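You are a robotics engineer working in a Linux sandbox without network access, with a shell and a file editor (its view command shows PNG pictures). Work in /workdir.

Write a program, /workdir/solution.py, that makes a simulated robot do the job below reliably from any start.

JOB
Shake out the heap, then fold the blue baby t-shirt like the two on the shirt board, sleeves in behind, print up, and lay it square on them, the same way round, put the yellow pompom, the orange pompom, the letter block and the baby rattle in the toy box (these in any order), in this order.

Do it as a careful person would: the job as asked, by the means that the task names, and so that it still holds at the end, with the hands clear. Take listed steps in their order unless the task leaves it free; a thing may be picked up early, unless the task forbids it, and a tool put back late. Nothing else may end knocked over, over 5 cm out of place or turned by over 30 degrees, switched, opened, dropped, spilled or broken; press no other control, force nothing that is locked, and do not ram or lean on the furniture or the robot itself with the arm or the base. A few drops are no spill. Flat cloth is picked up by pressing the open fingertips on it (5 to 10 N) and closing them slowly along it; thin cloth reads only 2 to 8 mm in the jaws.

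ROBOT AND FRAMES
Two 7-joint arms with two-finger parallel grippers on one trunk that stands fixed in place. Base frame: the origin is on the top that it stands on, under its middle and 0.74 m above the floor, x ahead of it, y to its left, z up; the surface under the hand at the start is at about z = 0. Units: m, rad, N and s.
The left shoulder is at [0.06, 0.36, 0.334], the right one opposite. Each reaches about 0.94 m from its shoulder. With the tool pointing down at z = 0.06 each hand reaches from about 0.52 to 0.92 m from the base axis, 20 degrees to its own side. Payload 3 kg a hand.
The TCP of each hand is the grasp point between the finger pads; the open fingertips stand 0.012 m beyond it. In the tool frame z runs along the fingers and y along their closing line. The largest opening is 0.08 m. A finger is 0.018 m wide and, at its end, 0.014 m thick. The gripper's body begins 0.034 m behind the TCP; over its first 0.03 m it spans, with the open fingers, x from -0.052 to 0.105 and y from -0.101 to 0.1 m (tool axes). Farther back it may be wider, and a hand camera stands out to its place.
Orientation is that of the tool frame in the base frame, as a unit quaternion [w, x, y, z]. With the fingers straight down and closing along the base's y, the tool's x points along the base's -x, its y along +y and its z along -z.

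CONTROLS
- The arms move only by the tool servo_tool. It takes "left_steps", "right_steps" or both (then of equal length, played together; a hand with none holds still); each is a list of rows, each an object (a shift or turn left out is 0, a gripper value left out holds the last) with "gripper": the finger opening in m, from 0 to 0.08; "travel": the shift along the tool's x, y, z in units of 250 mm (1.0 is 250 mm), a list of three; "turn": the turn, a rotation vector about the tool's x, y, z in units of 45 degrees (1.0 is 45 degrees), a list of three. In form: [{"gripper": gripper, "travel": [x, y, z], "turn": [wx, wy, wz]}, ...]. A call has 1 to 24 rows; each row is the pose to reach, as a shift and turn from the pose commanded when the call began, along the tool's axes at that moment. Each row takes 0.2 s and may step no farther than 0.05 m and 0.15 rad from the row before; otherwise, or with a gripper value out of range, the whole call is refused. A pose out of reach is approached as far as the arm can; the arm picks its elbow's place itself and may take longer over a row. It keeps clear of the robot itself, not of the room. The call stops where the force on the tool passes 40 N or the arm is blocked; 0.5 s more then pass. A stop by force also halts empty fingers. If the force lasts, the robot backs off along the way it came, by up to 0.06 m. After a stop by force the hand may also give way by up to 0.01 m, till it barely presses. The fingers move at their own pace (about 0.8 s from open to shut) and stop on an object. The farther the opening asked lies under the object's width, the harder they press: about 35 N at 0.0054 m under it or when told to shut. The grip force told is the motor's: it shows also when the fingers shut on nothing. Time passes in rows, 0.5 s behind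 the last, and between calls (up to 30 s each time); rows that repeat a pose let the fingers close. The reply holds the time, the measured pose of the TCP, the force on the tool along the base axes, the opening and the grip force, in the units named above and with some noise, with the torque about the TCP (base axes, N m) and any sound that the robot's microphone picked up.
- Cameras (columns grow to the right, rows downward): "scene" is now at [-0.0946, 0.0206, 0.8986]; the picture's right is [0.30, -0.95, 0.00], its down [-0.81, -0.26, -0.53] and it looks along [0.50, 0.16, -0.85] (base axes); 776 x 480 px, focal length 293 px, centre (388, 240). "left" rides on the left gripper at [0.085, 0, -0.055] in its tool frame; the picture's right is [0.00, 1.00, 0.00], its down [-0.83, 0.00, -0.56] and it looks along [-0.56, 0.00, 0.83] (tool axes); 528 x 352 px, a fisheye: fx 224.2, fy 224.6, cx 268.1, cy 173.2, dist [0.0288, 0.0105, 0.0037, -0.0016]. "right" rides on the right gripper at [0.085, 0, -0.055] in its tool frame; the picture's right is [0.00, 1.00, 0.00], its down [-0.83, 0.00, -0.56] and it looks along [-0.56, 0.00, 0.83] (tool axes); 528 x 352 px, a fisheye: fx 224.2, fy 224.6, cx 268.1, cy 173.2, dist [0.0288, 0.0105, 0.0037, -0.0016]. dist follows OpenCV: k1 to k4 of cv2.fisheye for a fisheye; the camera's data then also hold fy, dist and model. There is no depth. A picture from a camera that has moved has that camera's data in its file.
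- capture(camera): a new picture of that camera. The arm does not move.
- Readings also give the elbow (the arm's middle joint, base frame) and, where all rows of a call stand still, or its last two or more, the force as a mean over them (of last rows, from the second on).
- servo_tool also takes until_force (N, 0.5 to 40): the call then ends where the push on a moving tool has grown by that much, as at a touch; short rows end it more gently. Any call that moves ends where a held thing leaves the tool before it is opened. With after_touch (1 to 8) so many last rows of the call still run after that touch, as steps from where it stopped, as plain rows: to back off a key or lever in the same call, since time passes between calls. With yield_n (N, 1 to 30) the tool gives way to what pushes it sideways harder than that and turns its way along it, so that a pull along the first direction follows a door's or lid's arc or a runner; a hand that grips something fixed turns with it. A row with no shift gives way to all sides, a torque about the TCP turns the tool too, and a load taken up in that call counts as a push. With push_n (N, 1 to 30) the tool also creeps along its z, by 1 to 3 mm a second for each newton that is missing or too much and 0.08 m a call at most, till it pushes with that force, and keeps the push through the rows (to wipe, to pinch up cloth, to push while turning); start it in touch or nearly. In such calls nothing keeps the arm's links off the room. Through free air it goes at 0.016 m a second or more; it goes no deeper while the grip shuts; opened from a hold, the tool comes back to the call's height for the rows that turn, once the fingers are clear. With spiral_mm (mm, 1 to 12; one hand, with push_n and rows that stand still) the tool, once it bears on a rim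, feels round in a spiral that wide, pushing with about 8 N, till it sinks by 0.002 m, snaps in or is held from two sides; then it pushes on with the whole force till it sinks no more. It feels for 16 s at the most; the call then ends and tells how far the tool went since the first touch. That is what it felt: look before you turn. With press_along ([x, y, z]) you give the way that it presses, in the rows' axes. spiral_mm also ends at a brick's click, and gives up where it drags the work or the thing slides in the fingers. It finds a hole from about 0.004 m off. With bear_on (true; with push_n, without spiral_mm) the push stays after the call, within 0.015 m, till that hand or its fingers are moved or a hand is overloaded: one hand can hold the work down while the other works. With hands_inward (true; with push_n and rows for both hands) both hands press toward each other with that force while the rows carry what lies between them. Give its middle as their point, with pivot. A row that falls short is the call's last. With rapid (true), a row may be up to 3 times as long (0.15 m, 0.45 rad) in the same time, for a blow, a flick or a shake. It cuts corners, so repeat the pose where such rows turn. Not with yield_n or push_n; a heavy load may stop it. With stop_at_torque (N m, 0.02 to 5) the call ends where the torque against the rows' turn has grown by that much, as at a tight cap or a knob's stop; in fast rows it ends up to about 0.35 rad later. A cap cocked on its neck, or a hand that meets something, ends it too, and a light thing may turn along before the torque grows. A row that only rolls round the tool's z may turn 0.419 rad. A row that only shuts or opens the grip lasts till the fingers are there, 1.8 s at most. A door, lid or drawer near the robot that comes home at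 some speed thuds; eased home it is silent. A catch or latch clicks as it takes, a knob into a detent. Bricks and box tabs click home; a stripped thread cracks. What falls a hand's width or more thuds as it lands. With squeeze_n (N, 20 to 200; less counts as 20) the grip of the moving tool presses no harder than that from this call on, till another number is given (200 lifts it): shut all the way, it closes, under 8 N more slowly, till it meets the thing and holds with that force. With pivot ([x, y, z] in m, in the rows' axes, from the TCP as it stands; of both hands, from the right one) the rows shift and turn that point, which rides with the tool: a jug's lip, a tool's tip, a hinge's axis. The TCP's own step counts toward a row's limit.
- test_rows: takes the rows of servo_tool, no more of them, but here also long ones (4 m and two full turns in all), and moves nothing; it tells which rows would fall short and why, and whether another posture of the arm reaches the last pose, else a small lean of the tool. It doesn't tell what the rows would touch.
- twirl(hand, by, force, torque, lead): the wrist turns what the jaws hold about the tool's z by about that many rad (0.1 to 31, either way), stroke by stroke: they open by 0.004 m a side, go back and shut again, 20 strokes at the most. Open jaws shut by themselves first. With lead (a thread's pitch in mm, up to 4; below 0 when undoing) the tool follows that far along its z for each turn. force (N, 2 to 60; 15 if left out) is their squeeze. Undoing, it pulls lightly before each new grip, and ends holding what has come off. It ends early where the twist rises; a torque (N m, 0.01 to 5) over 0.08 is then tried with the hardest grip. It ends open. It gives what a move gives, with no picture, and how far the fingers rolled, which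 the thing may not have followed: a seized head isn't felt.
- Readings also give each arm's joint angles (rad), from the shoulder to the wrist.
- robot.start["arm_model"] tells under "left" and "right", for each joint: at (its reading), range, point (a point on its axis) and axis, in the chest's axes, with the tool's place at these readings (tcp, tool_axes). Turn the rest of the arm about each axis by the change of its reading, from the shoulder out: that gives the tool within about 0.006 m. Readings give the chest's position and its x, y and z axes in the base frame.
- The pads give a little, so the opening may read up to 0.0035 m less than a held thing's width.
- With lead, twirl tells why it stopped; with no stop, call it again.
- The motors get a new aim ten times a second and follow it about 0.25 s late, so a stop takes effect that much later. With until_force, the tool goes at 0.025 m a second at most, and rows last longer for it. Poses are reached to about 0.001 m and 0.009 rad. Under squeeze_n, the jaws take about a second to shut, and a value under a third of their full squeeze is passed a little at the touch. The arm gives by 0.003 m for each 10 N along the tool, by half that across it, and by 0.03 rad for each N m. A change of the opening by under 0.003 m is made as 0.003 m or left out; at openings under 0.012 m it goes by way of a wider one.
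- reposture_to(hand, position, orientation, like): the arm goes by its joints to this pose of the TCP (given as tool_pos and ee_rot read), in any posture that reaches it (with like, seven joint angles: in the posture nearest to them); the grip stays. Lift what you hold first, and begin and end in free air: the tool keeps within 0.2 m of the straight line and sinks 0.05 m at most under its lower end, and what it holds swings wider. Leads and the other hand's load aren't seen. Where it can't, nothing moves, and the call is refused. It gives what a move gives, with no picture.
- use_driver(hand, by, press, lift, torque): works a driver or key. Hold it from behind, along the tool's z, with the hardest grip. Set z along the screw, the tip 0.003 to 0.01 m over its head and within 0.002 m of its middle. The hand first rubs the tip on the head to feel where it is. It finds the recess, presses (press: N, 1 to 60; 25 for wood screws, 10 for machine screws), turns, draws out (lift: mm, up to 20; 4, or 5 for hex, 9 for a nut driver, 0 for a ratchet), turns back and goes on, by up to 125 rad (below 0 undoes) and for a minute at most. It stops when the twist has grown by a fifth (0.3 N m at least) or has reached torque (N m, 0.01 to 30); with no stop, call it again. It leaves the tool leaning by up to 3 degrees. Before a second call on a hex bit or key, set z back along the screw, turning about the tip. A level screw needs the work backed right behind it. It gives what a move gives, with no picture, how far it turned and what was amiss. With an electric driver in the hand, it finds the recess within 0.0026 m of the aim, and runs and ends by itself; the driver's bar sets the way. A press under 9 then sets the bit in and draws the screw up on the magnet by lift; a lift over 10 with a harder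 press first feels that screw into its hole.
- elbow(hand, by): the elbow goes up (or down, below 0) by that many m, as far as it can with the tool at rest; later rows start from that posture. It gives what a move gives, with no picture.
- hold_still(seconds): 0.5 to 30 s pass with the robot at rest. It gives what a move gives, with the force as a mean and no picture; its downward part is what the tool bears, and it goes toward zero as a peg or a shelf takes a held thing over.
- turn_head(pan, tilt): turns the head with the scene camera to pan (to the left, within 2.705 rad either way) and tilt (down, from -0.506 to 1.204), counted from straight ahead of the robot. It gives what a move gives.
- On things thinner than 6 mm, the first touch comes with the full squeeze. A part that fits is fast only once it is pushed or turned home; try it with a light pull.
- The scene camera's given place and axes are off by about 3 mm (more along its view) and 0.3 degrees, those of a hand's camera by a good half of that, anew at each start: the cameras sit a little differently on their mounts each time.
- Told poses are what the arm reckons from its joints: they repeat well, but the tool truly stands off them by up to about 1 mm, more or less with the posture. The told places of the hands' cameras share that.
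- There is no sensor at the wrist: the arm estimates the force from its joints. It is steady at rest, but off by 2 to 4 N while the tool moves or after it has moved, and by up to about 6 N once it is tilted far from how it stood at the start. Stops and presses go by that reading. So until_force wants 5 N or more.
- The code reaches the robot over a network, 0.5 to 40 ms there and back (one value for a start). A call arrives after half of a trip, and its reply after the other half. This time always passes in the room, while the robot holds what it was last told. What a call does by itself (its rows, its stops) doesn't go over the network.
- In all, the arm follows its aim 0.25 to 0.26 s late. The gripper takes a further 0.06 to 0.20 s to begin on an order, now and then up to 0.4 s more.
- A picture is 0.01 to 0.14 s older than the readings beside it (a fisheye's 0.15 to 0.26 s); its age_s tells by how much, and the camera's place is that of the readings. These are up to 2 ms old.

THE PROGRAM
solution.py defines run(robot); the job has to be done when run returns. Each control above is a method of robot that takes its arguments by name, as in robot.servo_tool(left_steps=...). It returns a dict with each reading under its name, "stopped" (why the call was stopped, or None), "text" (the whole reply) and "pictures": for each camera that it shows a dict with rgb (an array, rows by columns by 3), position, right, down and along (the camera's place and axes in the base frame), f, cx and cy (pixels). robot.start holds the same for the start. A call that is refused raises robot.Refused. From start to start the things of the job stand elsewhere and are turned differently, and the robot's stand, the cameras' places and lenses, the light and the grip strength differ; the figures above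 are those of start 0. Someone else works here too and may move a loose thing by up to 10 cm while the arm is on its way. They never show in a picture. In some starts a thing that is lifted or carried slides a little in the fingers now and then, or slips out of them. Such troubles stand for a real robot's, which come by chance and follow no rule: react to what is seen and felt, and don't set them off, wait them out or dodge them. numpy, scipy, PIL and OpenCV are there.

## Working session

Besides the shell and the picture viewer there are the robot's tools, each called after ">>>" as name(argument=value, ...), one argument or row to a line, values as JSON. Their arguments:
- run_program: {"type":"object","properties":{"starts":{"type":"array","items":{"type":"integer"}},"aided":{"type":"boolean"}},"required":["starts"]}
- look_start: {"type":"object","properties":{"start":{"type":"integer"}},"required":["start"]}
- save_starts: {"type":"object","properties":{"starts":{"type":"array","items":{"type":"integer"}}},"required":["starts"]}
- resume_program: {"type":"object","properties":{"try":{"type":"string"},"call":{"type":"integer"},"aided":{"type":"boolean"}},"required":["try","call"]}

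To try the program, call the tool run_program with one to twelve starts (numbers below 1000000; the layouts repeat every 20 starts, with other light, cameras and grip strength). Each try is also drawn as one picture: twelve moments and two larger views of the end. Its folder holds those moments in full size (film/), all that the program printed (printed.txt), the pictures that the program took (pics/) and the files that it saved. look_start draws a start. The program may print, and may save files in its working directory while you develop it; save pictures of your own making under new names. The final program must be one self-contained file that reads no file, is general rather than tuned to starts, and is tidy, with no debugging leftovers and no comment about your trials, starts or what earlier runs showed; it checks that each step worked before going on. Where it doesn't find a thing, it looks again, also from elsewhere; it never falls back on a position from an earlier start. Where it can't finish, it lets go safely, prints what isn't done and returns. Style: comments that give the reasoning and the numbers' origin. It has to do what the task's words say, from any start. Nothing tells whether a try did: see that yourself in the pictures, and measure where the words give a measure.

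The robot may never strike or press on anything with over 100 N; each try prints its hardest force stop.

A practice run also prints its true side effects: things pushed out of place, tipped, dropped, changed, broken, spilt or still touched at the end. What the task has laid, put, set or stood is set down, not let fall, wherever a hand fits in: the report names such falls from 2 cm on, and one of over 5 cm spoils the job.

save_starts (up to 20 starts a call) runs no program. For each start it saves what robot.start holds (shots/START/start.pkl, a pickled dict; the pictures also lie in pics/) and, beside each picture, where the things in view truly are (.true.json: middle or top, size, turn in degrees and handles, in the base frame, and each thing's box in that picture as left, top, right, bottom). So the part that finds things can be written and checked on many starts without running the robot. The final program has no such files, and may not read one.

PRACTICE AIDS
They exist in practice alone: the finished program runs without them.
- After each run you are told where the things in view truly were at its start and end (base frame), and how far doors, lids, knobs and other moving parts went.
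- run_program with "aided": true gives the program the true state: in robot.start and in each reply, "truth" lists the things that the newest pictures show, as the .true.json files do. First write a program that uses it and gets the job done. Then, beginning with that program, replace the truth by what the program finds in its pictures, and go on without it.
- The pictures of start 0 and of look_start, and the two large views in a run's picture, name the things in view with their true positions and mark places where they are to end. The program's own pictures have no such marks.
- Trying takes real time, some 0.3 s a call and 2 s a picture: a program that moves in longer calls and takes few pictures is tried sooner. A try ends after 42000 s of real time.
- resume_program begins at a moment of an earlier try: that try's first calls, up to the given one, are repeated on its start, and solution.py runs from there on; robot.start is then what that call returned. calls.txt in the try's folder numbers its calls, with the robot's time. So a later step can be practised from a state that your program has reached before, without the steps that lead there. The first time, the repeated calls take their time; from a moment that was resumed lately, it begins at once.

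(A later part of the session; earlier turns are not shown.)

View /workdir/pics/a.png

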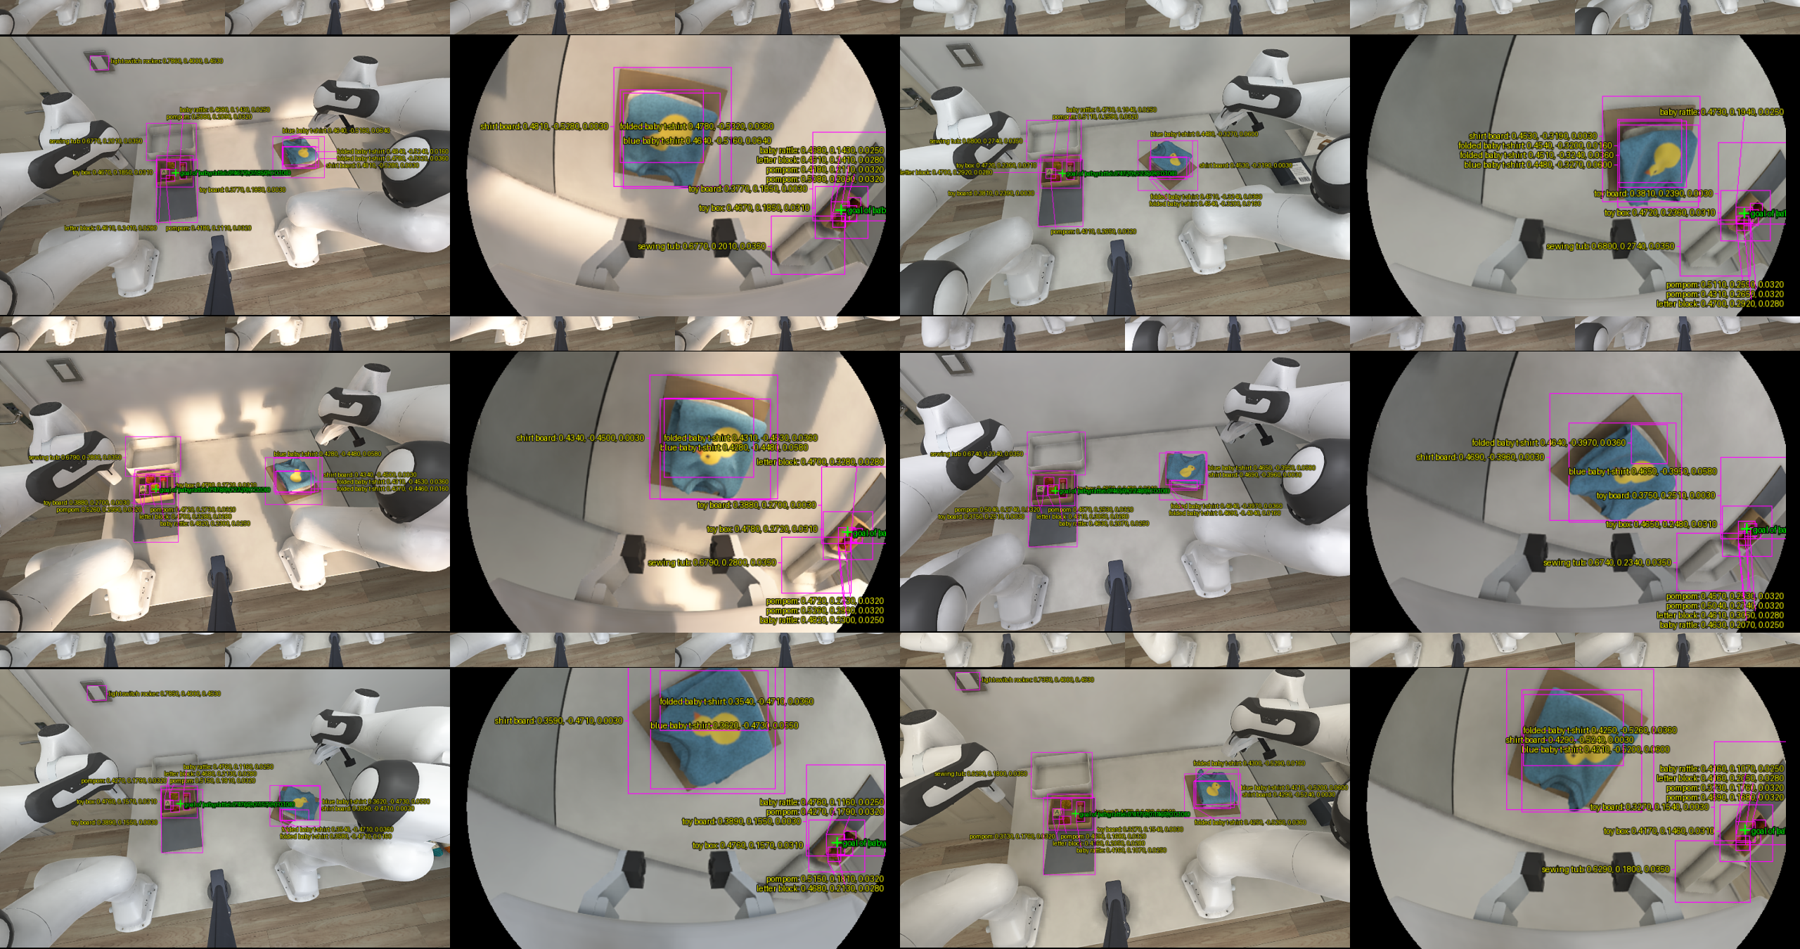

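```bash
cd /workdir; wc -l src/*.py; cat src/62_fold.py
```

```text
    93 src/10_head.py
   183 src/20_vision.py
    96 src/30_things.py
   250 src/40_rig.py
    91 src/50_desk.py
   155 src/52_board.py
   272 src/55_model.py
   365 src/60_shirt.py
   201 src/62_fold.py
    97 src/65_stack.py
   204 src/70_toys.py
    52 src/80_main.py
  2059 total


# ---------------------------------------------------------------- folding

class Piece:
    """The shirt, partly or wholly folded, as a hand's camera sees it from above; its place is its middle."""

    def __init__(self, blob, place):
        low, high = span(place, blob)
        self.blob, self.place, self.sides = blob, Place(place.world((low + high) / 2), place.heading), high - low
        self.fill = blob.area / self.sides.prod()

    def shoulders(self):
        """How far aside the hands take its collar end; with that end away from the robot, the left hand comes first."""
        top = self.sides[0] / 2
        low, high = span(self.place, self.blob, top - 0.035, top - 0.015)[:, 1]
        # Far out the jaws hold the turned-in sleeves too; nearer than 0.108 to each other the hands would touch.
        return (low + high) / 2 + np.array([1, -1]) * np.clip((high - low) / 2 - 0.013, 0.054, 0.066)

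    def outline(self):
        """Points round it and round the body of a hand that stands on it."""
        return edge_points(rectangle(*np.maximum(self.sides, 0.2)), 0.03)[0]


class Strip(Piece):
    """The shirt with its sides turned in. It is folded across with its collar or its hem toward the robot."""

    HEADINGS, SEEN_FROM = np.radians(np.r_[0:41:10, 180:221:10]), 0.42

    def __init__(self, blob, heading):
        place = Place(blob.centre, heading)
        for _ in range(3):
            own = place.own(blob.points)
            slope, aside = np.polyfit(*own[np.abs(own[:, 0]) < 0.12].T, 1)
            place = Place(place.world((0, aside)), place.heading + np.arctan(slope))
        super().__init__(blob, place)
        note('strip', self.place.at, np.degrees(self.place.heading).round(1), 'sides', self.sides, 'fill', round(self.fill, 2))
        if self.sides[0] < SHIRT_LENGTH - 0.04 or self.sides[1] > PILE_SIZE[1] + 0.03:
            raise Setback('the shirt does not lie in a straight strip')
        along, across = self.place.own(blob.points).T
        self.grips = np.array([(along[np.abs(across - aside) < 0.005].max(initial=along.max() - 0.02) - STRIP_BITE, aside)
                               for aside in self.shoulders()])
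        # Its upper half becomes the top of the bundle and has to cover the lower.
        note('upper', np.diff(span(self.place, blob, 0.02, 0.1)[:, 1]))
        if np.diff(span(self.place, blob, 0.02, 0.1)[:, 1]) < 2 * SIDE_EDGE - 0.024:
            raise Setback('the sides of the shirt are turned in too far')

    def cost(self, plan, place, shifts):
        return plan.fold(place.world(self.grips), place.world(CROSS_CREASE), shifts)[0]


class Bundle(Piece):
    """The folded shirt. It is carried over with its collar away from the robot, as the pile lies."""

    HEADINGS, SEEN_FROM = np.radians(np.arange(-10, 51, 10)), 0.274

    def __init__(self, blob, heading):
        duck = GRID[blob.view.duck() & blob.mask]
        if len(duck) < 100:
            raise Setback('the print of the folded shirt does not show')
        # The print lies some 0.035 toward the fold, away from the collar; in doubt the expected heading decides.
        ways, collar = blob.block()[0].heading + np.arange(4) * np.pi / 2, blob.centre - duck.mean(0) + 0.012 * unit(heading)
        rough = Piece(blob, Place(blob.centre, ways[(unit(ways) @ collar).argmax()]))
        super().__init__(blob, Outline(BUNDLE * rough.sides).settle(rough.place, blob))
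        self.duck, self.duck_area = self.place.own(duck.mean(0)), len(duck) * CELL ** 2
        # Hung from shoulders and hem together, it is shut at both ends, and nothing in it can unroll.
        # The hem, which is hidden and may be 0.01 off, slips out of a bite of less than 0.015.
        self.drop = min(HEM_AT - 0.025, self.sides[0] - 0.047)
        self.grips = np.array([(self.drop - self.sides[0] / 2, aside) for aside in self.shoulders()])
        note('bundle', self.place.at, np.degrees(self.place.heading).round(1), 'sides', self.sides, 'fill', round(self.fill, 2), 'duck', self.duck, len(duck), 'grips', self.grips.ravel())

    def cost(self, plan, place, shifts):
        """The pile can be brought to 0.28 on its right."""
        return (plan.hanging_up(place, self.grips, 0.0, shifts)[0]
                + plan.stacking(Place(place.at - (0, 0.28), 0.15), self.grips, shifts)[0])

    def square(self):
        """Of the pile's size, filling its rectangle but for neck and shoulders, and with the print in the middle.

        The job allows 0.025 on the size; a blurred edge makes it seem 0.003 larger.
        """
        return np.abs(self.sides - 0.003 - PILE_SIZE).max() < 0.0225 and self.fill > 0.85 and abs(self.duck[1]) < 0.023

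    def smooth(self):
        """Pleats in the top hide a part of the print, which covers 0.0028 when flat."""
        return self.duck_area > 0.0023

    def lies_on(self, pile):
        """Whether it lies square on the pile; the job allows edges 0.025 inside the pile's or 0.015 over them."""
        over = span(pile, self.blob) * [[-1], [1]] - PILE_SIZE / 2
        note('over', over.ravel(), 'turn', np.degrees(wrap(self.place.heading - pile.heading)).round(1))
        return -0.022 < over.min() and over.max() < 0.014 and abs(wrap(self.place.heading - pile.heading)) < 0.17


class Folder:
    """Folds the flat shirt, and slides it to where two hands close together can work on it."""

    def __init__(self, shirt):
        self.shirt, self.rig, self.desk, self.plan = shirt, shirt.rig, shirt.desk, shirt.plan

    def look_at(self, kind, place):
        return kind(self.shirt.look_closely(place.at, kind.SEEN_FROM), place.heading)

    def slide(self, piece, goal):
        """Slide it toward a place under both fingertips; cloth holds better to them and to itself than to the desk.

        A stroke turns by 1.4 rad at most, which the wrist can always do. Gives the place where it should now be.
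        """
        start, turn = piece.place, wrap(goal.heading - piece.place.heading)
        swerves, places = lattice(*2 * [np.arange(-0.12, 0.121, 0.004)]), [start]
        for t in np.linspace(0, 1.4 / max(abs(turn), 1.4), 7)[1:]:
            place = Place(start.at + t * (goal.at - start.at), start.heading + t * turn)
            costs = 50 * self.plan.overlap(place.world(piece.outline()), swerves, 0.012) + length(swerves) ** 2
            places.append(Place(place.at + swerves[costs.argmin()], place.heading))
        # The fingertips stand on the turned-in sides, which are equally thick.
        facing = facing_for('right', start.at, start.heading + np.pi / 2, like=wrist_middle('right', places[3].at) - places[3].heading + start.heading)
        way = [Pose(place.at, PINCH_HEIGHT, facing + place.heading - start.heading, 0.08) for place in places]
        note('slide cloth to', places[-1].at, np.degrees(places[-1].heading).round(), 'goal', goal.at, np.degrees(goal.heading).round())
        self.rig.move({'right': [way[0].raised(0.14), way[0].raised(0.055)]})
        self.rig.feel_down({'right': way[0].raised(0.009)})
        z = self.rig.pose('right').z
        if z > FINGERTIP + 0.02:
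            raise Setback('the hand did not get down onto the shirt')
        self.rig.play(self.rig.paths({'right': [pose.but(z=z) for pose in way[:1] + way]}, 0.02, 0.1), push_n=7)
        self.rig.move({'right': self.rig.pose('right').raised(0.1)})
        return places[-1]

    def bring(self, piece, slack):
        """Slide it till its place costs no more than `slack` over the best; gives it as last seen."""
        middles = lattice(np.arange(0.36, 0.53, 0.01), self.desk.lane + np.arange(-0.17, 0.09, 0.01))
        for _ in range(5):
            found = []
            for heading in piece.HEADINGS:
                place = Place((0, 0), heading)
                costs = piece.cost(self.plan, place, middles) + self.plan.overlap(place.world(piece.outline()), middles, 0.02)
                costs += 0.001 * length(middles - piece.place.at) ** 2
                found.append((costs.min() + 0.00003 * wrap(heading - piece.place.heading) ** 2, Place(middles[costs.argmin()], heading)))
            least, goal = min(found, key=lambda option: option[0])
            note('bring costs', np.sqrt([piece.cost(self.plan, piece.place, np.zeros(2)), least]))
            if piece.cost(self.plan, piece.place, np.zeros(2)) < least + slack:
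                break
            piece = self.look_at(type(piece), self.slide(piece, goal))
        return piece

    def turn_over(self, blob, grips, crease, layers, bite, sway=0.0):
        """Carry points of the shirt's edge over a crease; gives whether that was done."""
        try:
            way = self.shirt.way_to_fold(grips, crease, bite)
            if way is None:
                raise Setback('the arms cannot make the next fold')
            note('fold leans', [round(float(p.lean @ unit(p.facing)), 2) for p in way[0].values()])
            if len(grips) == 2:
                poses = self.shirt.scoop(blob, *way, 0.0, bite)
            else:
                poses, corrected = self.shirt.pinch(blob, *way, 0.0, bite, slide=0.01)
                crease = corrected(crease)
            self.shirt.carry(arcs(poses, crease, layers, sway), step=0.03)
        except Setback as setback:
            report(setback)
            self.shirt.put_down()
            return False
        self.shirt.release(list(poses), -unit(way[1]))
        return True

    def fold_side(self, place, blob, side, layers):
        """Turn a side in by its sleeve, then by whatever still stands out; gives the last look."""
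        for pinches in itertools.count():
            rim = place.own(blob.rim) * (1, side)
            note('side', side, 'edges', np.array([rim[(rim[:, 0] > a) & (rim[:, 0] < a + 0.04), 1].max(initial=0) for a in np.arange(0, 0.3, 0.04)]))
            along, out = rim[rim[:, 0] > 0.012].T
            if out.max() < SIDE_EDGE + 0.016:
                return blob
            if pinches == 4:
                raise Setback('a side of the shirt did not fold in straight')
            # While the sleeve still stands out beyond the side seam, it is taken near the middle of its cuff.
            sleeve = out[along > 0.17].max() > 0.135
            k = (out - sleeve * 0.45 * np.abs(along - SIDE_GRIPS[0, 0])).argmax()
            bite = min(BITE, 0.55 * (out[k] - SIDE_EDGE))
            # As measured, a side follows less far after a sleeve that lay open, and with the collar away from the robot.
            slack = 0.13 * (out[k] - 0.17) + 0.002 * np.cos(place.heading)
            crease = SIDE_CREASE - (0, slack) if sleeve else np.array([(0, SIDE_EDGE), (1, SIDE_EDGE)])
            self.turn_over(blob, place.world([(along[k], side * (out[k] - bite))]), place.world(crease * (1, side)), layers, bite, sleeve * SWAY)
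            blob = self.shirt.look_closely(place.world((SHIRT_LENGTH / 2, 0)), Strip.SEEN_FROM)
            # Turning a side in shifts the rest by less than 0.01, and the collar may have been curled by as much.
            if np.abs(beyond(blob.polygon, place.world(KEEL))).max() > 0.025:
                raise Setback('the shirt is not where it was left')

    def fold(self):
        """Fold both sides in behind, then the collar down over the hem, which turns the print up; gives the bundle."""
        place, blob = self.shirt.open_out()
        for layers, side in enumerate((1, -1), 2):
            blob = self.fold_side(place, blob, side, layers)
        strip = Strip(blob, place.heading)
        for slack in (0.015 ** 2, 0.008 ** 2, 0.008 ** 2):
            strip = self.bring(strip, slack)
            self.rig.park()
            if self.turn_over(strip.blob, strip.place.world(strip.grips), strip.place.world(CROSS_CREASE), 4, STRIP_BITE):
                self.rig.park(['left'])
                return self.look_at(Bundle, Place(strip.place.world(BUNDLE_AT), strip.place.heading + np.pi))
            strip = self.look_at(Strip, strip.place)
        raise Setback('the shirt did not fold across')
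```

```bash
cd /workdir; cat src/65_stack.py; cat src/80_main.py
```

```text
# ---------------------------------------------------------------- onto the pile

# Nearer to the robot the right arm is folded up, and farther off or to the right the left one is stretched out.
DOCK = np.array([0.44, -0.35])


def hop(held, heading, landing, turn, drop):
    """The hands' paths from a pinch at the shoulders of a bundle with that heading to the poses that let it go.

    They rise and sink on arcs round its fold, because dragged cloth would take the pile's top shirt along.
    """
    def shifted(poses, way, back, rise):
        return each(poses, lambda pose: pose.but(at=pose.at - back * unit(way), z=pose.z + rise, grip=0))

    top, radius = max(held['left'].z, landing['left'].z) + drop + 0.04, drop - 0.02
    lifting = [shifted(held, heading, 0.8 * drop * (1 - np.cos(a)), (top - held['left'].z) * np.sin(a))
               for a in np.radians((15, 40, 65, 90))]
    laying = [shifted(landing, heading + turn, drop - 0.005, top - landing['left'].z)]
    laying += [shifted(landing, heading + turn, radius * (1 - np.sin(a)) + 0.015 * (0.5 - a / np.pi), radius * np.cos(a))
               for a in np.radians((0, 25, 45, 65, 90))]
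    # In between they keep their distance while their line turns.
    first, last = Place(points_of(lifting[-1]).mean(0), 0), Place(points_of(laying[0]).mean(0), turn)
    for t in np.linspace(0, 1, 2 + int(abs(turn) / 0.35))[1:-1]:
        now = Place(first.at + t * (last.at - first.at), t * turn)
        lifting.append({hand: Pose(now.world(first.own(pose.at)), top, pose.facing + now.heading, 0,
                                   turned((1 - t) * pose.lean + t * turned(landing[hand].lean, -turn), now.heading))
                        for hand, pose in lifting[3].items()})
    return {hand: [stage[hand] for stage in lifting + laying] for hand in HANDS}


class Stacker:
    """Brings the folded shirt onto the pile, which is fetched to where both hands reach it."""

    def __init__(self, folder, board):
        self.folder, self.board, self.shirt = folder, board, folder.shirt
        self.rig, self.desk, self.plan = folder.rig, folder.desk, folder.plan

    def dock(self, bundle):
        """The place of the board at which the bundle is best carried over, with 0.02 to spare."""
        middles, found = lattice(np.arange(0.39, 0.48, 0.02), np.arange(-0.5, -0.3, 0.01)), []
        takes = self.plan.hanging_up(bundle.place, bundle.grips)[1]
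        for heading in np.radians(np.arange(-20, 41, 10)):
            board = Place((0, 0), heading)
            room = functools.partial(room_among, [(board, BOARD_SIZE, BOARD_TOP), (board, PILE_SIZE, PILE_TOP)])
            costs = (self.plan.stacking(board, bundle.grips, middles - (0, 0.01))[0] + 0.02 * length(middles - DOCK) ** 2
                     + 0.0002 * heading ** 2 + 4 * lack(room(bundle.blob.rim[::4] - middles[:, None], 0).min(1), 0.04)
                     + sum(lack(hand_room(room, pose, -middles), 0.025) for take in takes[:1] for pose in take.values()))
            found.append((costs.min(), Place(middles[costs.argmin()], heading)))
        note('dock cost', np.sqrt(min(f[0] for f in found)).round(3))
        return min(found, key=lambda option: option[0])[1]

    def carry_over(self, bundle):
        """Hang the bundle up by its shoulders and lay it on the pile."""
        self.rig.park()
        start, goal, grips, ground = bundle.place, self.desk.pile, bundle.grips, self.desk.ground(bundle.place.at)
        turn = wrap(goal.heading - start.heading)
        takes, lays = self.plan.hanging_up(start, grips, ground)[1], self.plan.stacking(goal, grips)[1]
        for take, landing in itertools.product(takes[:4], lays[:3]):
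            paths = hop(take, start.heading, landing, turn, bundle.drop)
            if self.shirt.can({hand: descent(take[hand], start.heading, BUNDLE_BITE) + paths[hand] for hand in HANDS}):
                break
        else:
            raise Setback('the arms cannot carry the folded shirt over')
        note('hop to', goal.at, np.degrees(goal.heading).round(), 'leans', [round(float(length(p.lean)), 2) for p in (*take.values(), *landing.values())], 'costs', np.sqrt([self.plan.hanging_up(start, grips, ground)[0], self.plan.stacking(goal, grips)[0]]))
        held = self.shirt.scoop(bundle.blob, take, start.heading, ground, BUNDLE_BITE)
        landing = {hand: pose.but(at=pose.at + turned(held[hand].at - take[hand].at, turn)) for hand, pose in landing.items()}
        self.shirt.carry(hop(held, start.heading, landing, turn, bundle.drop), step=0.03)
        self.shirt.release(HANDS, unit(goal.heading))
        self.rig.park(['left'])

    def stack(self, bundle, fussy):
        """Bring the bundle to lie square on the pile. If `fussy`, an untidy one is a setback at once."""
        slack = 0.02 ** 2
        for _ in range(5):
            on_pile = self.desk.ground(bundle.place.at) > 0
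            placed = on_pile and bundle.lies_on(self.board.find())
            # Hanging may still draw pleats out, but it won't change the outline.
            if not (bundle.square() and (bundle.smooth() or not on_pile)) and (fussy or placed):
                raise Setback('the shirt is not folded neatly')
            if placed:
                return
            try:
                if on_pile:
                    self.board.slide(Place(DOCK, 0), 0.03)
                else:
                    bundle = self.folder.bring(bundle, slack)
                    self.board.slide(self.dock(bundle), 0.022, bundle.blob.block())
                self.carry_over(self.folder.look_at(Bundle, self.desk.pile if on_pile else bundle.place))
                place = self.desk.pile
            except Setback as setback:
                report(setback)
                self.shirt.put_down()
                place, slack = Place(self.shirt.look().centre, bundle.place.heading), 0.008 ** 2
            bundle = self.folder.look_at(Bundle, place)
        raise Setback('the folded shirt does not come to lie square on the pile')


# ---------------------------------------------------------------- the job

def make_room(shirt, board):
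    """Slide the shirt board aside; a shirt that lies on it is taken off first."""
    for _ in range(4):
        try:
            blob = shirt.look()
            if gap_to(shirt.desk.pile, BOARD_SIZE, blob.points).min() > 0.005:
                return board.slide(board.aside(), 0.035, blob.block())
            shirt.loosen(blob)
        except Setback as setback:
            report(setback)
            shirt.put_down()


def fold_and_stack(shirt, board):
    folder = Folder(shirt)
    for tries_left in range(FOLDINGS - 1, -1, -1):
        try:
            make_room(shirt, board)
            return Stacker(folder, board).stack(folder.fold(), fussy=tries_left > 0)
        except Setback as setback:
            report(setback)
            shirt.put_down()
    raise GiveUp('the shirt does not lie neatly folded on the pile')


def put_board_back(shirt, board):
    if board.home:
        blob = shirt.look()
        board.slide(board.home, 0.016, *([] if shirt.desk.ground(blob.centre) else [blob.block()]))


def run(robot):
    rig = Rig(robot)
    try:
        desk = survey(rig)
    except (Setback, GiveUp) as trouble:
        print(f'Nothing is done: {trouble}.')
        return
    shirt, board = Shirt(rig, desk), Board(rig, desk)
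    for job, step in (('the shirt', lambda: fold_and_stack(shirt, board)),
                      ('putting the shirt board back', lambda: put_board_back(shirt, board)),
                      ('the toys', Toys(rig, desk).put_away)):
        try:
            step()
        except (Setback, GiveUp) as trouble:
            print(f'Not done with {job}: {trouble}.')
    with contextlib.suppress(Setback):
        rig.park()
```

```bash
cd /workdir; cat src/10_head.py; cat src/55_model.py
```

```text
"""Shake out a baby t-shirt, fold it like those on the shirt board, lay it on them, and box the toys.

All seeing is done in top views: a picture is projected onto a level plane, things are cut out by
colour, and their known outlines are matched to the cut-outs. Lengths are in m, angles in rad.
"""
import contextlib
import functools
import itertools
import re

import cv2
import numpy as np
from scipy.spatial import cKDTree
from scipy.spatial.transform import Rotation

HANDS = ('left', 'right')
SHOULDER = {'left': np.array([0.06, 0.36]), 'right': np.array([0.06, -0.36])}


class Setback(Exception):
    """A step did not work; the caller looks again and tries anew."""


class GiveUp(Exception):
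    """A part of the job cannot be done."""


def report(setback):
    print(f'Trying again: {setback}.')


# ---------------------------------------------------------------- plane geometry

def unit(angle):
    return np.stack([np.cos(angle), np.sin(angle)], -1)


def bearing(v):
    return np.arctan2(v[..., 1], v[..., 0])


def wrap(angle, period=2 * np.pi):
    return (angle + period / 2) % period - period / 2


def length(v):
    return np.linalg.norm(v, axis=-1)


def turned(points, angle):
    points = np.asarray(points, float)
    c, s = np.cos(angle), np.sin(angle)
    return np.stack([c * points[..., 0] - s * points[..., 1], s * points[..., 0] + c * points[..., 1]], -1)


def rectangle(along, across):
    return np.array([(-1, -1), (1, -1), (1, 1), (-1, 1)]) * (along / 2, across / 2)


def lattice(xs, ys):
    return np.stack(np.meshgrid(xs, ys), -1).reshape(-1, 2)


def edge_points(polygon, step=0.005):
    """Evenly spaced points round a polygon, with their outward normals."""
    polygon = np.asarray(polygon, float)
    if cv2.contourArea(polygon.astype(np.float32), oriented=True) < 0:
        polygon = polygon[::-1]
    ring = np.vstack([polygon, polygon[:1]])
    run = np.r_[0, np.cumsum(length(np.diff(ring, axis=0)))]
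    at = np.arange(0, run[-1], step)
    points = np.stack([np.interp(at, run, ring[:, k]) for k in (0, 1)], 1)
    way = np.roll(points, -2, 0) - np.roll(points, 2, 0)
    return points, turned(way, -np.pi / 2) / np.maximum(length(way), 1e-9)[:, None]


def beyond(polygon, points):
    """How far each point lies outside a polygon (below 0: inside)."""
    ring = np.asarray(polygon, np.float32)
    return -np.array([cv2.pointPolygonTest(ring, (float(x), float(y)), True) for x, y in points])


class Place:
    """Where a flat thing lies: the origin of its own frame and the bearing of its first axis."""

    def __init__(self, at, heading):
        self.at, self.heading = np.array(at, float), heading

    def world(self, own):
        return self.at + turned(own, self.heading)

    def own(self, world):
        return turned(np.asarray(world) - self.at, -self.heading)


# ---------------------------------------------------------------- the shirt's shape

# The shirt's own axes: the first runs from the hem to the collar, the second across. The outline
# was measured on the shirt lying flat: hem, side, armpit, sleeve, shoulder, neck.
HALF_SHIRT = np.array([(0, 0), (0, 0.128), (0.192, 0.130), (0.181, 0.180), (0.249, 0.215), (0.304, 0.117),
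                       (0.341, 0.048), (0.331, 0.028), (0.328, 0)])
SHIRT = Outline(np.vstack([HALF_SHIRT, HALF_SHIRT[-2:0:-1] * (1, -1)]))
SHIRT_LENGTH, PRINT_AT = 0.341, np.array([0.22, 0])
KEEL = np.array([(0, 0), (0.341, 0.045), (0.341, -0.045)])     # points of the edge that no side fold moves
# Folded, it has the fold at one end and the collar at the other; this outline is in shares of its sides.
BUNDLE = np.array([(-0.5, -0.48), (0.38, -0.48), (0.5, -0.28), (0.42, 0), (0.5, 0.28), (0.38, 0.48), (-0.5, 0.48)])

BITE = 0.022            # a pinch takes in this much cloth from the edge

# A side is turned in so that its edge lies here, since the strip widens by 0.015 in the cross fold.
# The bend takes up cloth, most under the sleeve, so the crease that the hand goes over lies farther out there.
SIDE_EDGE, SIDE_CREASE = 0.074, np.array([(0, 0.069), (0.32, 0.086)])
SWAY = 0.022            # a sleeve swings this far toward the hem, or the taut side seam would drag the hem along
SIDE_GRIPS = np.array([(0.232, 0.206 - BITE), (0.022, 0.128 - BITE)])     # the sleeve and the hem's corner
CROSS_GRIPS = np.array([(0.295, 0.066), (0.295, -0.066)])
# Counted from the strip's middle: the cross fold that leaves the upper half nearly as long as the pile, and where
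# the middle of the bundle then lies, after its bend has taken up some 0.025. The lower half ends HEM_AT from the bend.
CROSS_CREASE, BUNDLE_AT, HEM_AT = np.array([(-0.011, 0), (-0.011, 1)]), np.array([-0.107, 0]), 0.143
# A bite at the shoulders has to reach the turned-in sleeves, and in the bundle the hem too. The inner finger then
# stands on 0.005 or more of pressed cloth; a tilt of the hand brings the outer one down to the desk. Half that
# tilt will do, so plans ask for no more.
STRIP_BITE, BUNDLE_BITE, TILT = 0.029, 0.038, 0.12
# What stood up in the jaws comes to lie this much farther from the hands than it was at the pinch.
OVERSHOOT = 0.003


class Hold:
    """Two points by which the shirt hangs open, because it lies to one side of their line."""

    def __init__(self, *grips):
        self.grips = np.array(grips)
        line = Place(self.grips.mean(0), bearing(self.grips[1] - self.grips[0]) + np.pi / 2)
        if line.own((SHIRT_LENGTH / 2, 0))[0] > 0:
            line.heading += np.pi
        ahead, aside = line.own(SHIRT.points).T
        self.out, self.drop = line.heading, -ahead.min()
        near = (ahead > -0.06) & (np.abs(aside) < length(self.grips[1] - self.grips[0]) / 2 + 0.035)
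        self.edge, self.half = Outline(SHIRT.polygon, near), aside[near] > 0

    def find(self, places, blob):
        """A place of the shirt at which its own edge shows round both points, or None."""
        # Pleats may have drawn this edge a few cm toward the rest of the shirt. With three quarters
        # of the shirt open, an edge that is off the outline is only wavy.
        for place in places + [self.edge.settle(place, blob, within=0.04) for place in places[:1]]:
            shown = self.edge.shown(place, blob)
            least = 0 if blob.area > 0.075 and place is places[0] else 0.5 if self is HEM else 0.4
            if (min(shown[self.half].mean(), shown[~self.half].mean()) >= least
                    and beyond(blob.polygon, place.world(self.grips)).max() < 0.012):
                return place
        return None


# Hung from the shoulders, the shirt lands with open sleeves; hung from the hem, with a smooth body. The holds
# by a side serve to bring those two free.
HEM, SHOULDERS = Hold((BITE, 0.112), (BITE, -0.112)), Hold((0.288, 0.105), (0.288, -0.105))
HOLDS = [HEM, SHOULDERS, Hold(*SIDE_GRIPS), Hold(*SIDE_GRIPS * (1, -1))]
# The two corners that lie farthest apart; the half with the shoulders hangs lower.
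DIAGONAL = Hold((0.02, -0.11), (0.235, 0.19))


def print_is_up(place, blob):
    # A flap may cover most of the duck; its head alone is some 80 cells.
    return (length(place.own(GRID[blob.view.duck() & blob.hull().mask]) - PRINT_AT) < 0.045).sum() > 25


def lies_flat(place, blob):
    """Nothing sticks out and the body lies open.

    The sleeves go inside, so they may be curled, as long as one that is tucked under stays outside the crease.
    """
    missing, rim = beyond(blob.polygon, place.world(SHIRT.points)), place.own(blob.rim)
    along, across = np.abs(SHIRT.points).T
    body, collar, sleeves = (along < 0.16) | (across < 0.11), along > 0.31, rim[rim[:, 0] > 0.16, 1]
    return (SHIRT.shown(place, blob)[body].mean() > 0.7 and beyond(SHIRT.polygon, rim).max() < 0.025
            and missing[body].max() < 0.024 and missing[collar].max() < 0.02 and min(sleeves.max(), -sleeves.min()) > 0.148)


def span(place, blob, first=-1.0, last=1.0):
    """The least and greatest own coordinates of a blob, within a stretch along its first axis."""
    own = place.own(blob.points)
    own = own[(own[:, 0] > first) & (own[:, 0] < last)]
    if not len(own):
        raise Setback('the shirt is not where it was left')
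    return np.percentile(own, [0.3, 99.7], axis=0)


def side_folds(place):
    """The grips and creases for turning in the sides of a shirt that lies flat at a place."""
    return [(place.world([grip * (1, side)]), place.world(SIDE_CREASE * (1, side))) for side in (1, -1) for grip in SIDE_GRIPS]


def mirrored(points, crease):
    line = Place(crease[0], bearing(crease[1] - crease[0]))
    return line.world(line.own(points) * (1, -1))


# ---------------------------------------------------------------- planning for two hands

PINCH_OPENING = 0.04    # so the outer finger lands beside the cloth and sweeps the edge up
PINCH_HEIGHT = FINGERTIP + 0.003
LAY_HEIGHT = FINGERTIP + 0.008      # laid cloth is let go just over its two layers
DRAG = 0.025            # laid cloth is drawn on by this much, which pulls it straight
WIPE = 0.03             # the opened jaws go on by this much, which lays the held edge down
# Leaning the hands makes room between the arms. In a pinch both fingertips have to stay level.
PINCH_LEANS = np.array([0, 0.12, -0.12, 0.24, -0.24, 0.32, -0.32])
FREE_LEANS = np.vstack([(0, 0), *(lean * unit(np.arange(8) * np.pi / 4) for lean in (0.2, 0.4))])
MOST_CROSSING = 1.8     # beyond this the arms would have to cross
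ROUND_COST = 0.05 ** 2  # what it is worth to be spared taking the shirt up once more
SLIDE_COST = 0.025 ** 2     # or sliding it


def crossing(points):
    """How far the line from the right hand to the left is turned from that of the shoulders."""
    return wrap(bearing(points[0] - points[1]) - np.pi / 2)


def left_first(points):
    return points if points[0, 1] > points[1, 1] else points[::-1]


def points_of(poses):
    return np.array([poses[hand].at for hand in HANDS])


def astride(pose, out, bite=BITE, tilt=0.0):
    """The open hand's pose for a pinch: its inner finger stands where the shut jaws will."""
    opening = PINCH_OPENING + max(bite - BITE, 0)
    return pose.but(at=pose.at + unit(out) * (opening / 2 + FINGERTIP * tilt), grip=opening, lean=pose.lean + tilt * unit(out))


class Planner:
    """Chooses poses and places by their cost: 0 with room to spare, else the squares of the lacking gaps.

    Pairs of points list the left hand's first. With `shifts`, a cost is given for each shift of the whole.
    """

    def __init__(self, desk):
        self.desk = desk

    def crowding(self, hand, pose, shifts):
        """The cost of one pose. The limits of the arms are set on the safe side, those of the room are not."""
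        at = pose.at + shifts
        gap = np.minimum(hand_room(self.desk.room, pose, shifts), self.desk.room(at, pose.z - FINGERTIP) - 0.01)
        return (9 * lack(gap, 0.014) + strain(hand, at + WRIST * pose.lean, pose.z) + 0.0005 * pose.lean @ pose.lean
                + 0.01 * lack(WRIST_RANGE - 0.1, np.abs(wrap(pose.facing - wrist_middle(hand, at)))))

    def leaning(self, stages, leans, shifts):
        """The cost of both hands' poses in some stages, at their best leans, and the best few pairs of leans."""
        cost = 0
        for poses in stages:
            own = [np.stack([self.crowding(hand, poses[hand].but(lean=lean), shifts) for lean in poses[hand].lean + leans], -1)
                   for hand in HANDS]
            left, right = (poses[hand].at + shifts[..., None, :] + WRIST * (poses[hand].lean + leans) for hand in HANDS)
            cost = (cost + own[0][..., :, None] + own[1][..., None, :] + jostling(left[..., :, None, :], right[..., None, :, :])
                    + 0.002 * lack(0.6, abs(crossing(points_of(poses)))))
        ranks = cost.reshape(-1, len(leans) ** 2).min(0).argsort()[:8]
        return cost.min((-1, -2)), [dict(zip(HANDS, leans[list(divmod(rank, len(leans)))])) for rank in ranks]

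    def pinch(self, points, out, shifts=np.zeros(2), ground=0.0, stance=(), then=()):
        """The cost of a pinch at an edge that faces `out`, and its best few pairs of poses.

        The cameras are turned outward. `stance` is bite and tilt; `then` lists the points and heights that follow.
        """
        facing = out + np.pi / 2 * np.sign(wrap(bearing(points[0] - points[1]) - out))
        poses = {hand: Pose(at, ground + PINCH_HEIGHT, facing + turn) for hand, at, turn in zip(HANDS, points, (np.pi, 0))}
        stages = [each(poses, lambda pose: astride(pose, out, *stance))]
        stages += [{hand: poses[hand].but(at=at, z=z) for hand, at in zip(HANDS, later)} for later, z in then]
        cost, ranks = self.leaning(stages, np.outer(PINCH_LEANS, unit(facing)), shifts)
        return cost, [{hand: poses[hand].but(lean=leans[hand]) for hand in HANDS} for leans in ranks]

    def carried(self, poses, points, z, shifts=np.zeros(2)):
        """The cost and the poses of two hands that have gone to other points, turning with their line."""
        turn = crossing(points) - crossing(points_of(poses))
        poses = {hand: Pose(at, z, poses[hand].facing + turn) for hand, at in zip(HANDS, points)}
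        cost, ranks = self.leaning([poses], FREE_LEANS, shifts)
        return cost, {hand: poses[hand].but(lean=ranks[0][hand]) for hand in HANDS}

    def takings(self, place, hold, shifts=np.zeros(2)):
        """The ways to take a hold, as cost, pairs of poses and which hand has which point of the shirt."""
        return [(*self.pinch(place.world(grips), place.heading + hold.out, shifts), grips)
                for grips in (hold.grips, hold.grips[::-1]) if abs(crossing(place.world(grips))) < MOST_CROSSING]

    def taking(self, place, hold, shifts):
        return np.min([taking[0] for taking in self.takings(place, hold, shifts)], 0)

    def fold(self, grips, crease, shifts=np.zeros(2)):
        """The cost, the best few poses and the outward bearing for carrying points over a crease.

        One point is taken by the right hand, which reaches both sides of the shirt.
        """
        out = bearing(grips[0] - mirrored(grips[0], crease))
        if len(grips) == 1:
            poses = [Pose(grips[0], PINCH_HEIGHT, facing, lean=lean * unit(facing))
                     for facing in (out - np.pi / 2, out + np.pi / 2) for lean in PINCH_LEANS]
            costs = np.array([self.crowding('right', astride(pose, out), shifts) for pose in poses])
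            return costs.min(0), [{'right': poses[k]} for k in costs.reshape(len(poses), -1).min(1).argsort()[:8]], out
        ways = [self.pinch(points, out, shifts, stance=(STRIP_BITE, TILT / 2), then=[(mirrored(points, crease), 2 * PINCH_HEIGHT)])
                for points in (grips, grips[::-1]) if abs(crossing(points)) < MOST_CROSSING]
        return np.min([way[0] for way in ways], 0), min(ways, key=lambda way: way[0].min())[1], out

    def hanging_up(self, place, grips, ground=0.0, shifts=np.zeros(2), stance=(BUNDLE_BITE, TILT / 2)):
        """The cost and the best few pairs of poses for hanging the bundle up by its shoulders."""
        if abs(crossing(place.world(grips))) > MOST_CROSSING:
            return np.ones(shifts.shape[:-1]), []
        return self.pinch(place.world(grips), place.heading, shifts, ground, stance, [(place.world(grips - (0.11, 0)), ground + 0.19)])

    def stacking(self, place, grips, shifts=np.zeros(2)):
        """The same for laying it on the pile; the fingertips stop 0.012 higher, over its four layers."""
        return self.hanging_up(place, grips - (OVERSHOOT, 0), PILE_TOP + 0.012, shifts, stance=())

    def overlap(self, points, shifts, wanted):
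        return lack(self.desk.room(points + shifts[..., None, :], 0.002).min(-1), wanted)

    def landings(self, hold, grips, poses, up=None):
        """Where to lay a held shirt, best first, as cost, place, the hands' last points and their way.

        If it will lie print down, which `up` (how it lay) tells, it has to be easy to fold there; else to take again.
        """
        middles, found = lattice(np.arange(0.34, 0.56, 0.02), self.desk.lane + np.arange(-0.18, 0.05, 0.01)), []
        following = HEM if hold is SHOULDERS else SHOULDERS
        for flip, heading in itertools.product((False, True), np.radians(np.arange(0, 360, 10))):
            place, face = Place(-SHIRT_LENGTH / 2 * unit(heading), heading), -1 if flip else 1
            ends, way = place.world(grips * (1, face)), unit(heading + face * hold.out)
            if abs(crossing(ends)) > MOST_CROSSING:
                continue
            lies = [place]
            if hold is DIAGONAL:
                # It isn't known which hand has the sleeve, so the mirror image is as likely.
                lies.append(Place(mirrored(place.at, ends.mean(0) + np.outer((0, 1), way)), 2 * bearing(way) - heading))
            cost = 0
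            for lie in lies:
                cloth = lie.world(SHIRT.points[::3])
                cloth = cloth[(cloth - ends[0]) @ way < 0.03]
                cost += (self.overlap(cloth, middles, 0.015) + self.overlap(cloth, middles - DRAG * way, 0.005)
                         + 0.001 * self.overlap(cloth, middles, 0.1)) / len(lies)
                if flip == up:
                    across = self.fold(lie.world(CROSS_GRIPS), lie.world(CROSS_CREASE + (SHIRT_LENGTH / 2, 0)), middles)[0]
                    cost += (sum(self.fold(*fold, middles)[0] for fold in side_folds(lie)) + np.minimum(across, SLIDE_COST)
                             + 0.2 * self.taking(lie, following, middles))
                else:
                    cost += (ROUND_COST + self.taking(lie, following, middles)) / len(lies)
            cost += self.carried(poses, ends - (hold.drop + 2 * DRAG) * way, hold.drop + 0.1, middles)[0]
            cost += self.carried(poses, ends, LAY_HEIGHT, middles)[0]
            best = middles[cost.argmin()]
            found.append((cost.min(), Place(place.at + best, heading), ends + best, way))
        return sorted(found, key=lambda landing: landing[0])

    def spread(self, poses, middle, line, apart, z):
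        return self.carried(poses, middle + np.outer((0.5, -0.5), apart * unit(line + np.pi / 2)), z)[1]

    def laying(self, poses, ends, way, drop):
        """The hands' paths from a hold to hanging behind the landing, and from there down onto it."""
        start, height = points_of(poses), drop + 0.11
        first, last, apart = crossing(start), crossing(ends), length(start[0] - start[1])
        # The edge that stands in the jaws comes to lie 0.012 farther on than they are.
        here, there = start.mean(0), ends.mean(0) - 0.012 * way
        behind = there - (drop + 2 * DRAG) * way
        # The hands keep their distance while their line turns, so the cloth stays spread.
        lifting = [(here + t * (behind - here), first + t * (last - first), height)
                   for t in np.linspace(0, 1, 2 + int(abs(last - first) / 0.4))]
        # Going down as fast as ahead lays the cloth without drawing it; the last stretch draws it straight.
        laying = [(behind, last, drop + 0.035), (there - DRAG * way, last, LAY_HEIGHT + 0.02), (there, last, LAY_HEIGHT)]
        stages = [each(poses, lambda pose: pose.but(z=max(pose.z, 0.08)))]
        stages += [self.spread(poses, middle, line, apart, z) for middle, line, z in lifting + laying]
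        return [{hand: [stage[hand] for stage in part] for hand in HANDS} for part in (stages[:-3], stages[-3:])]
```

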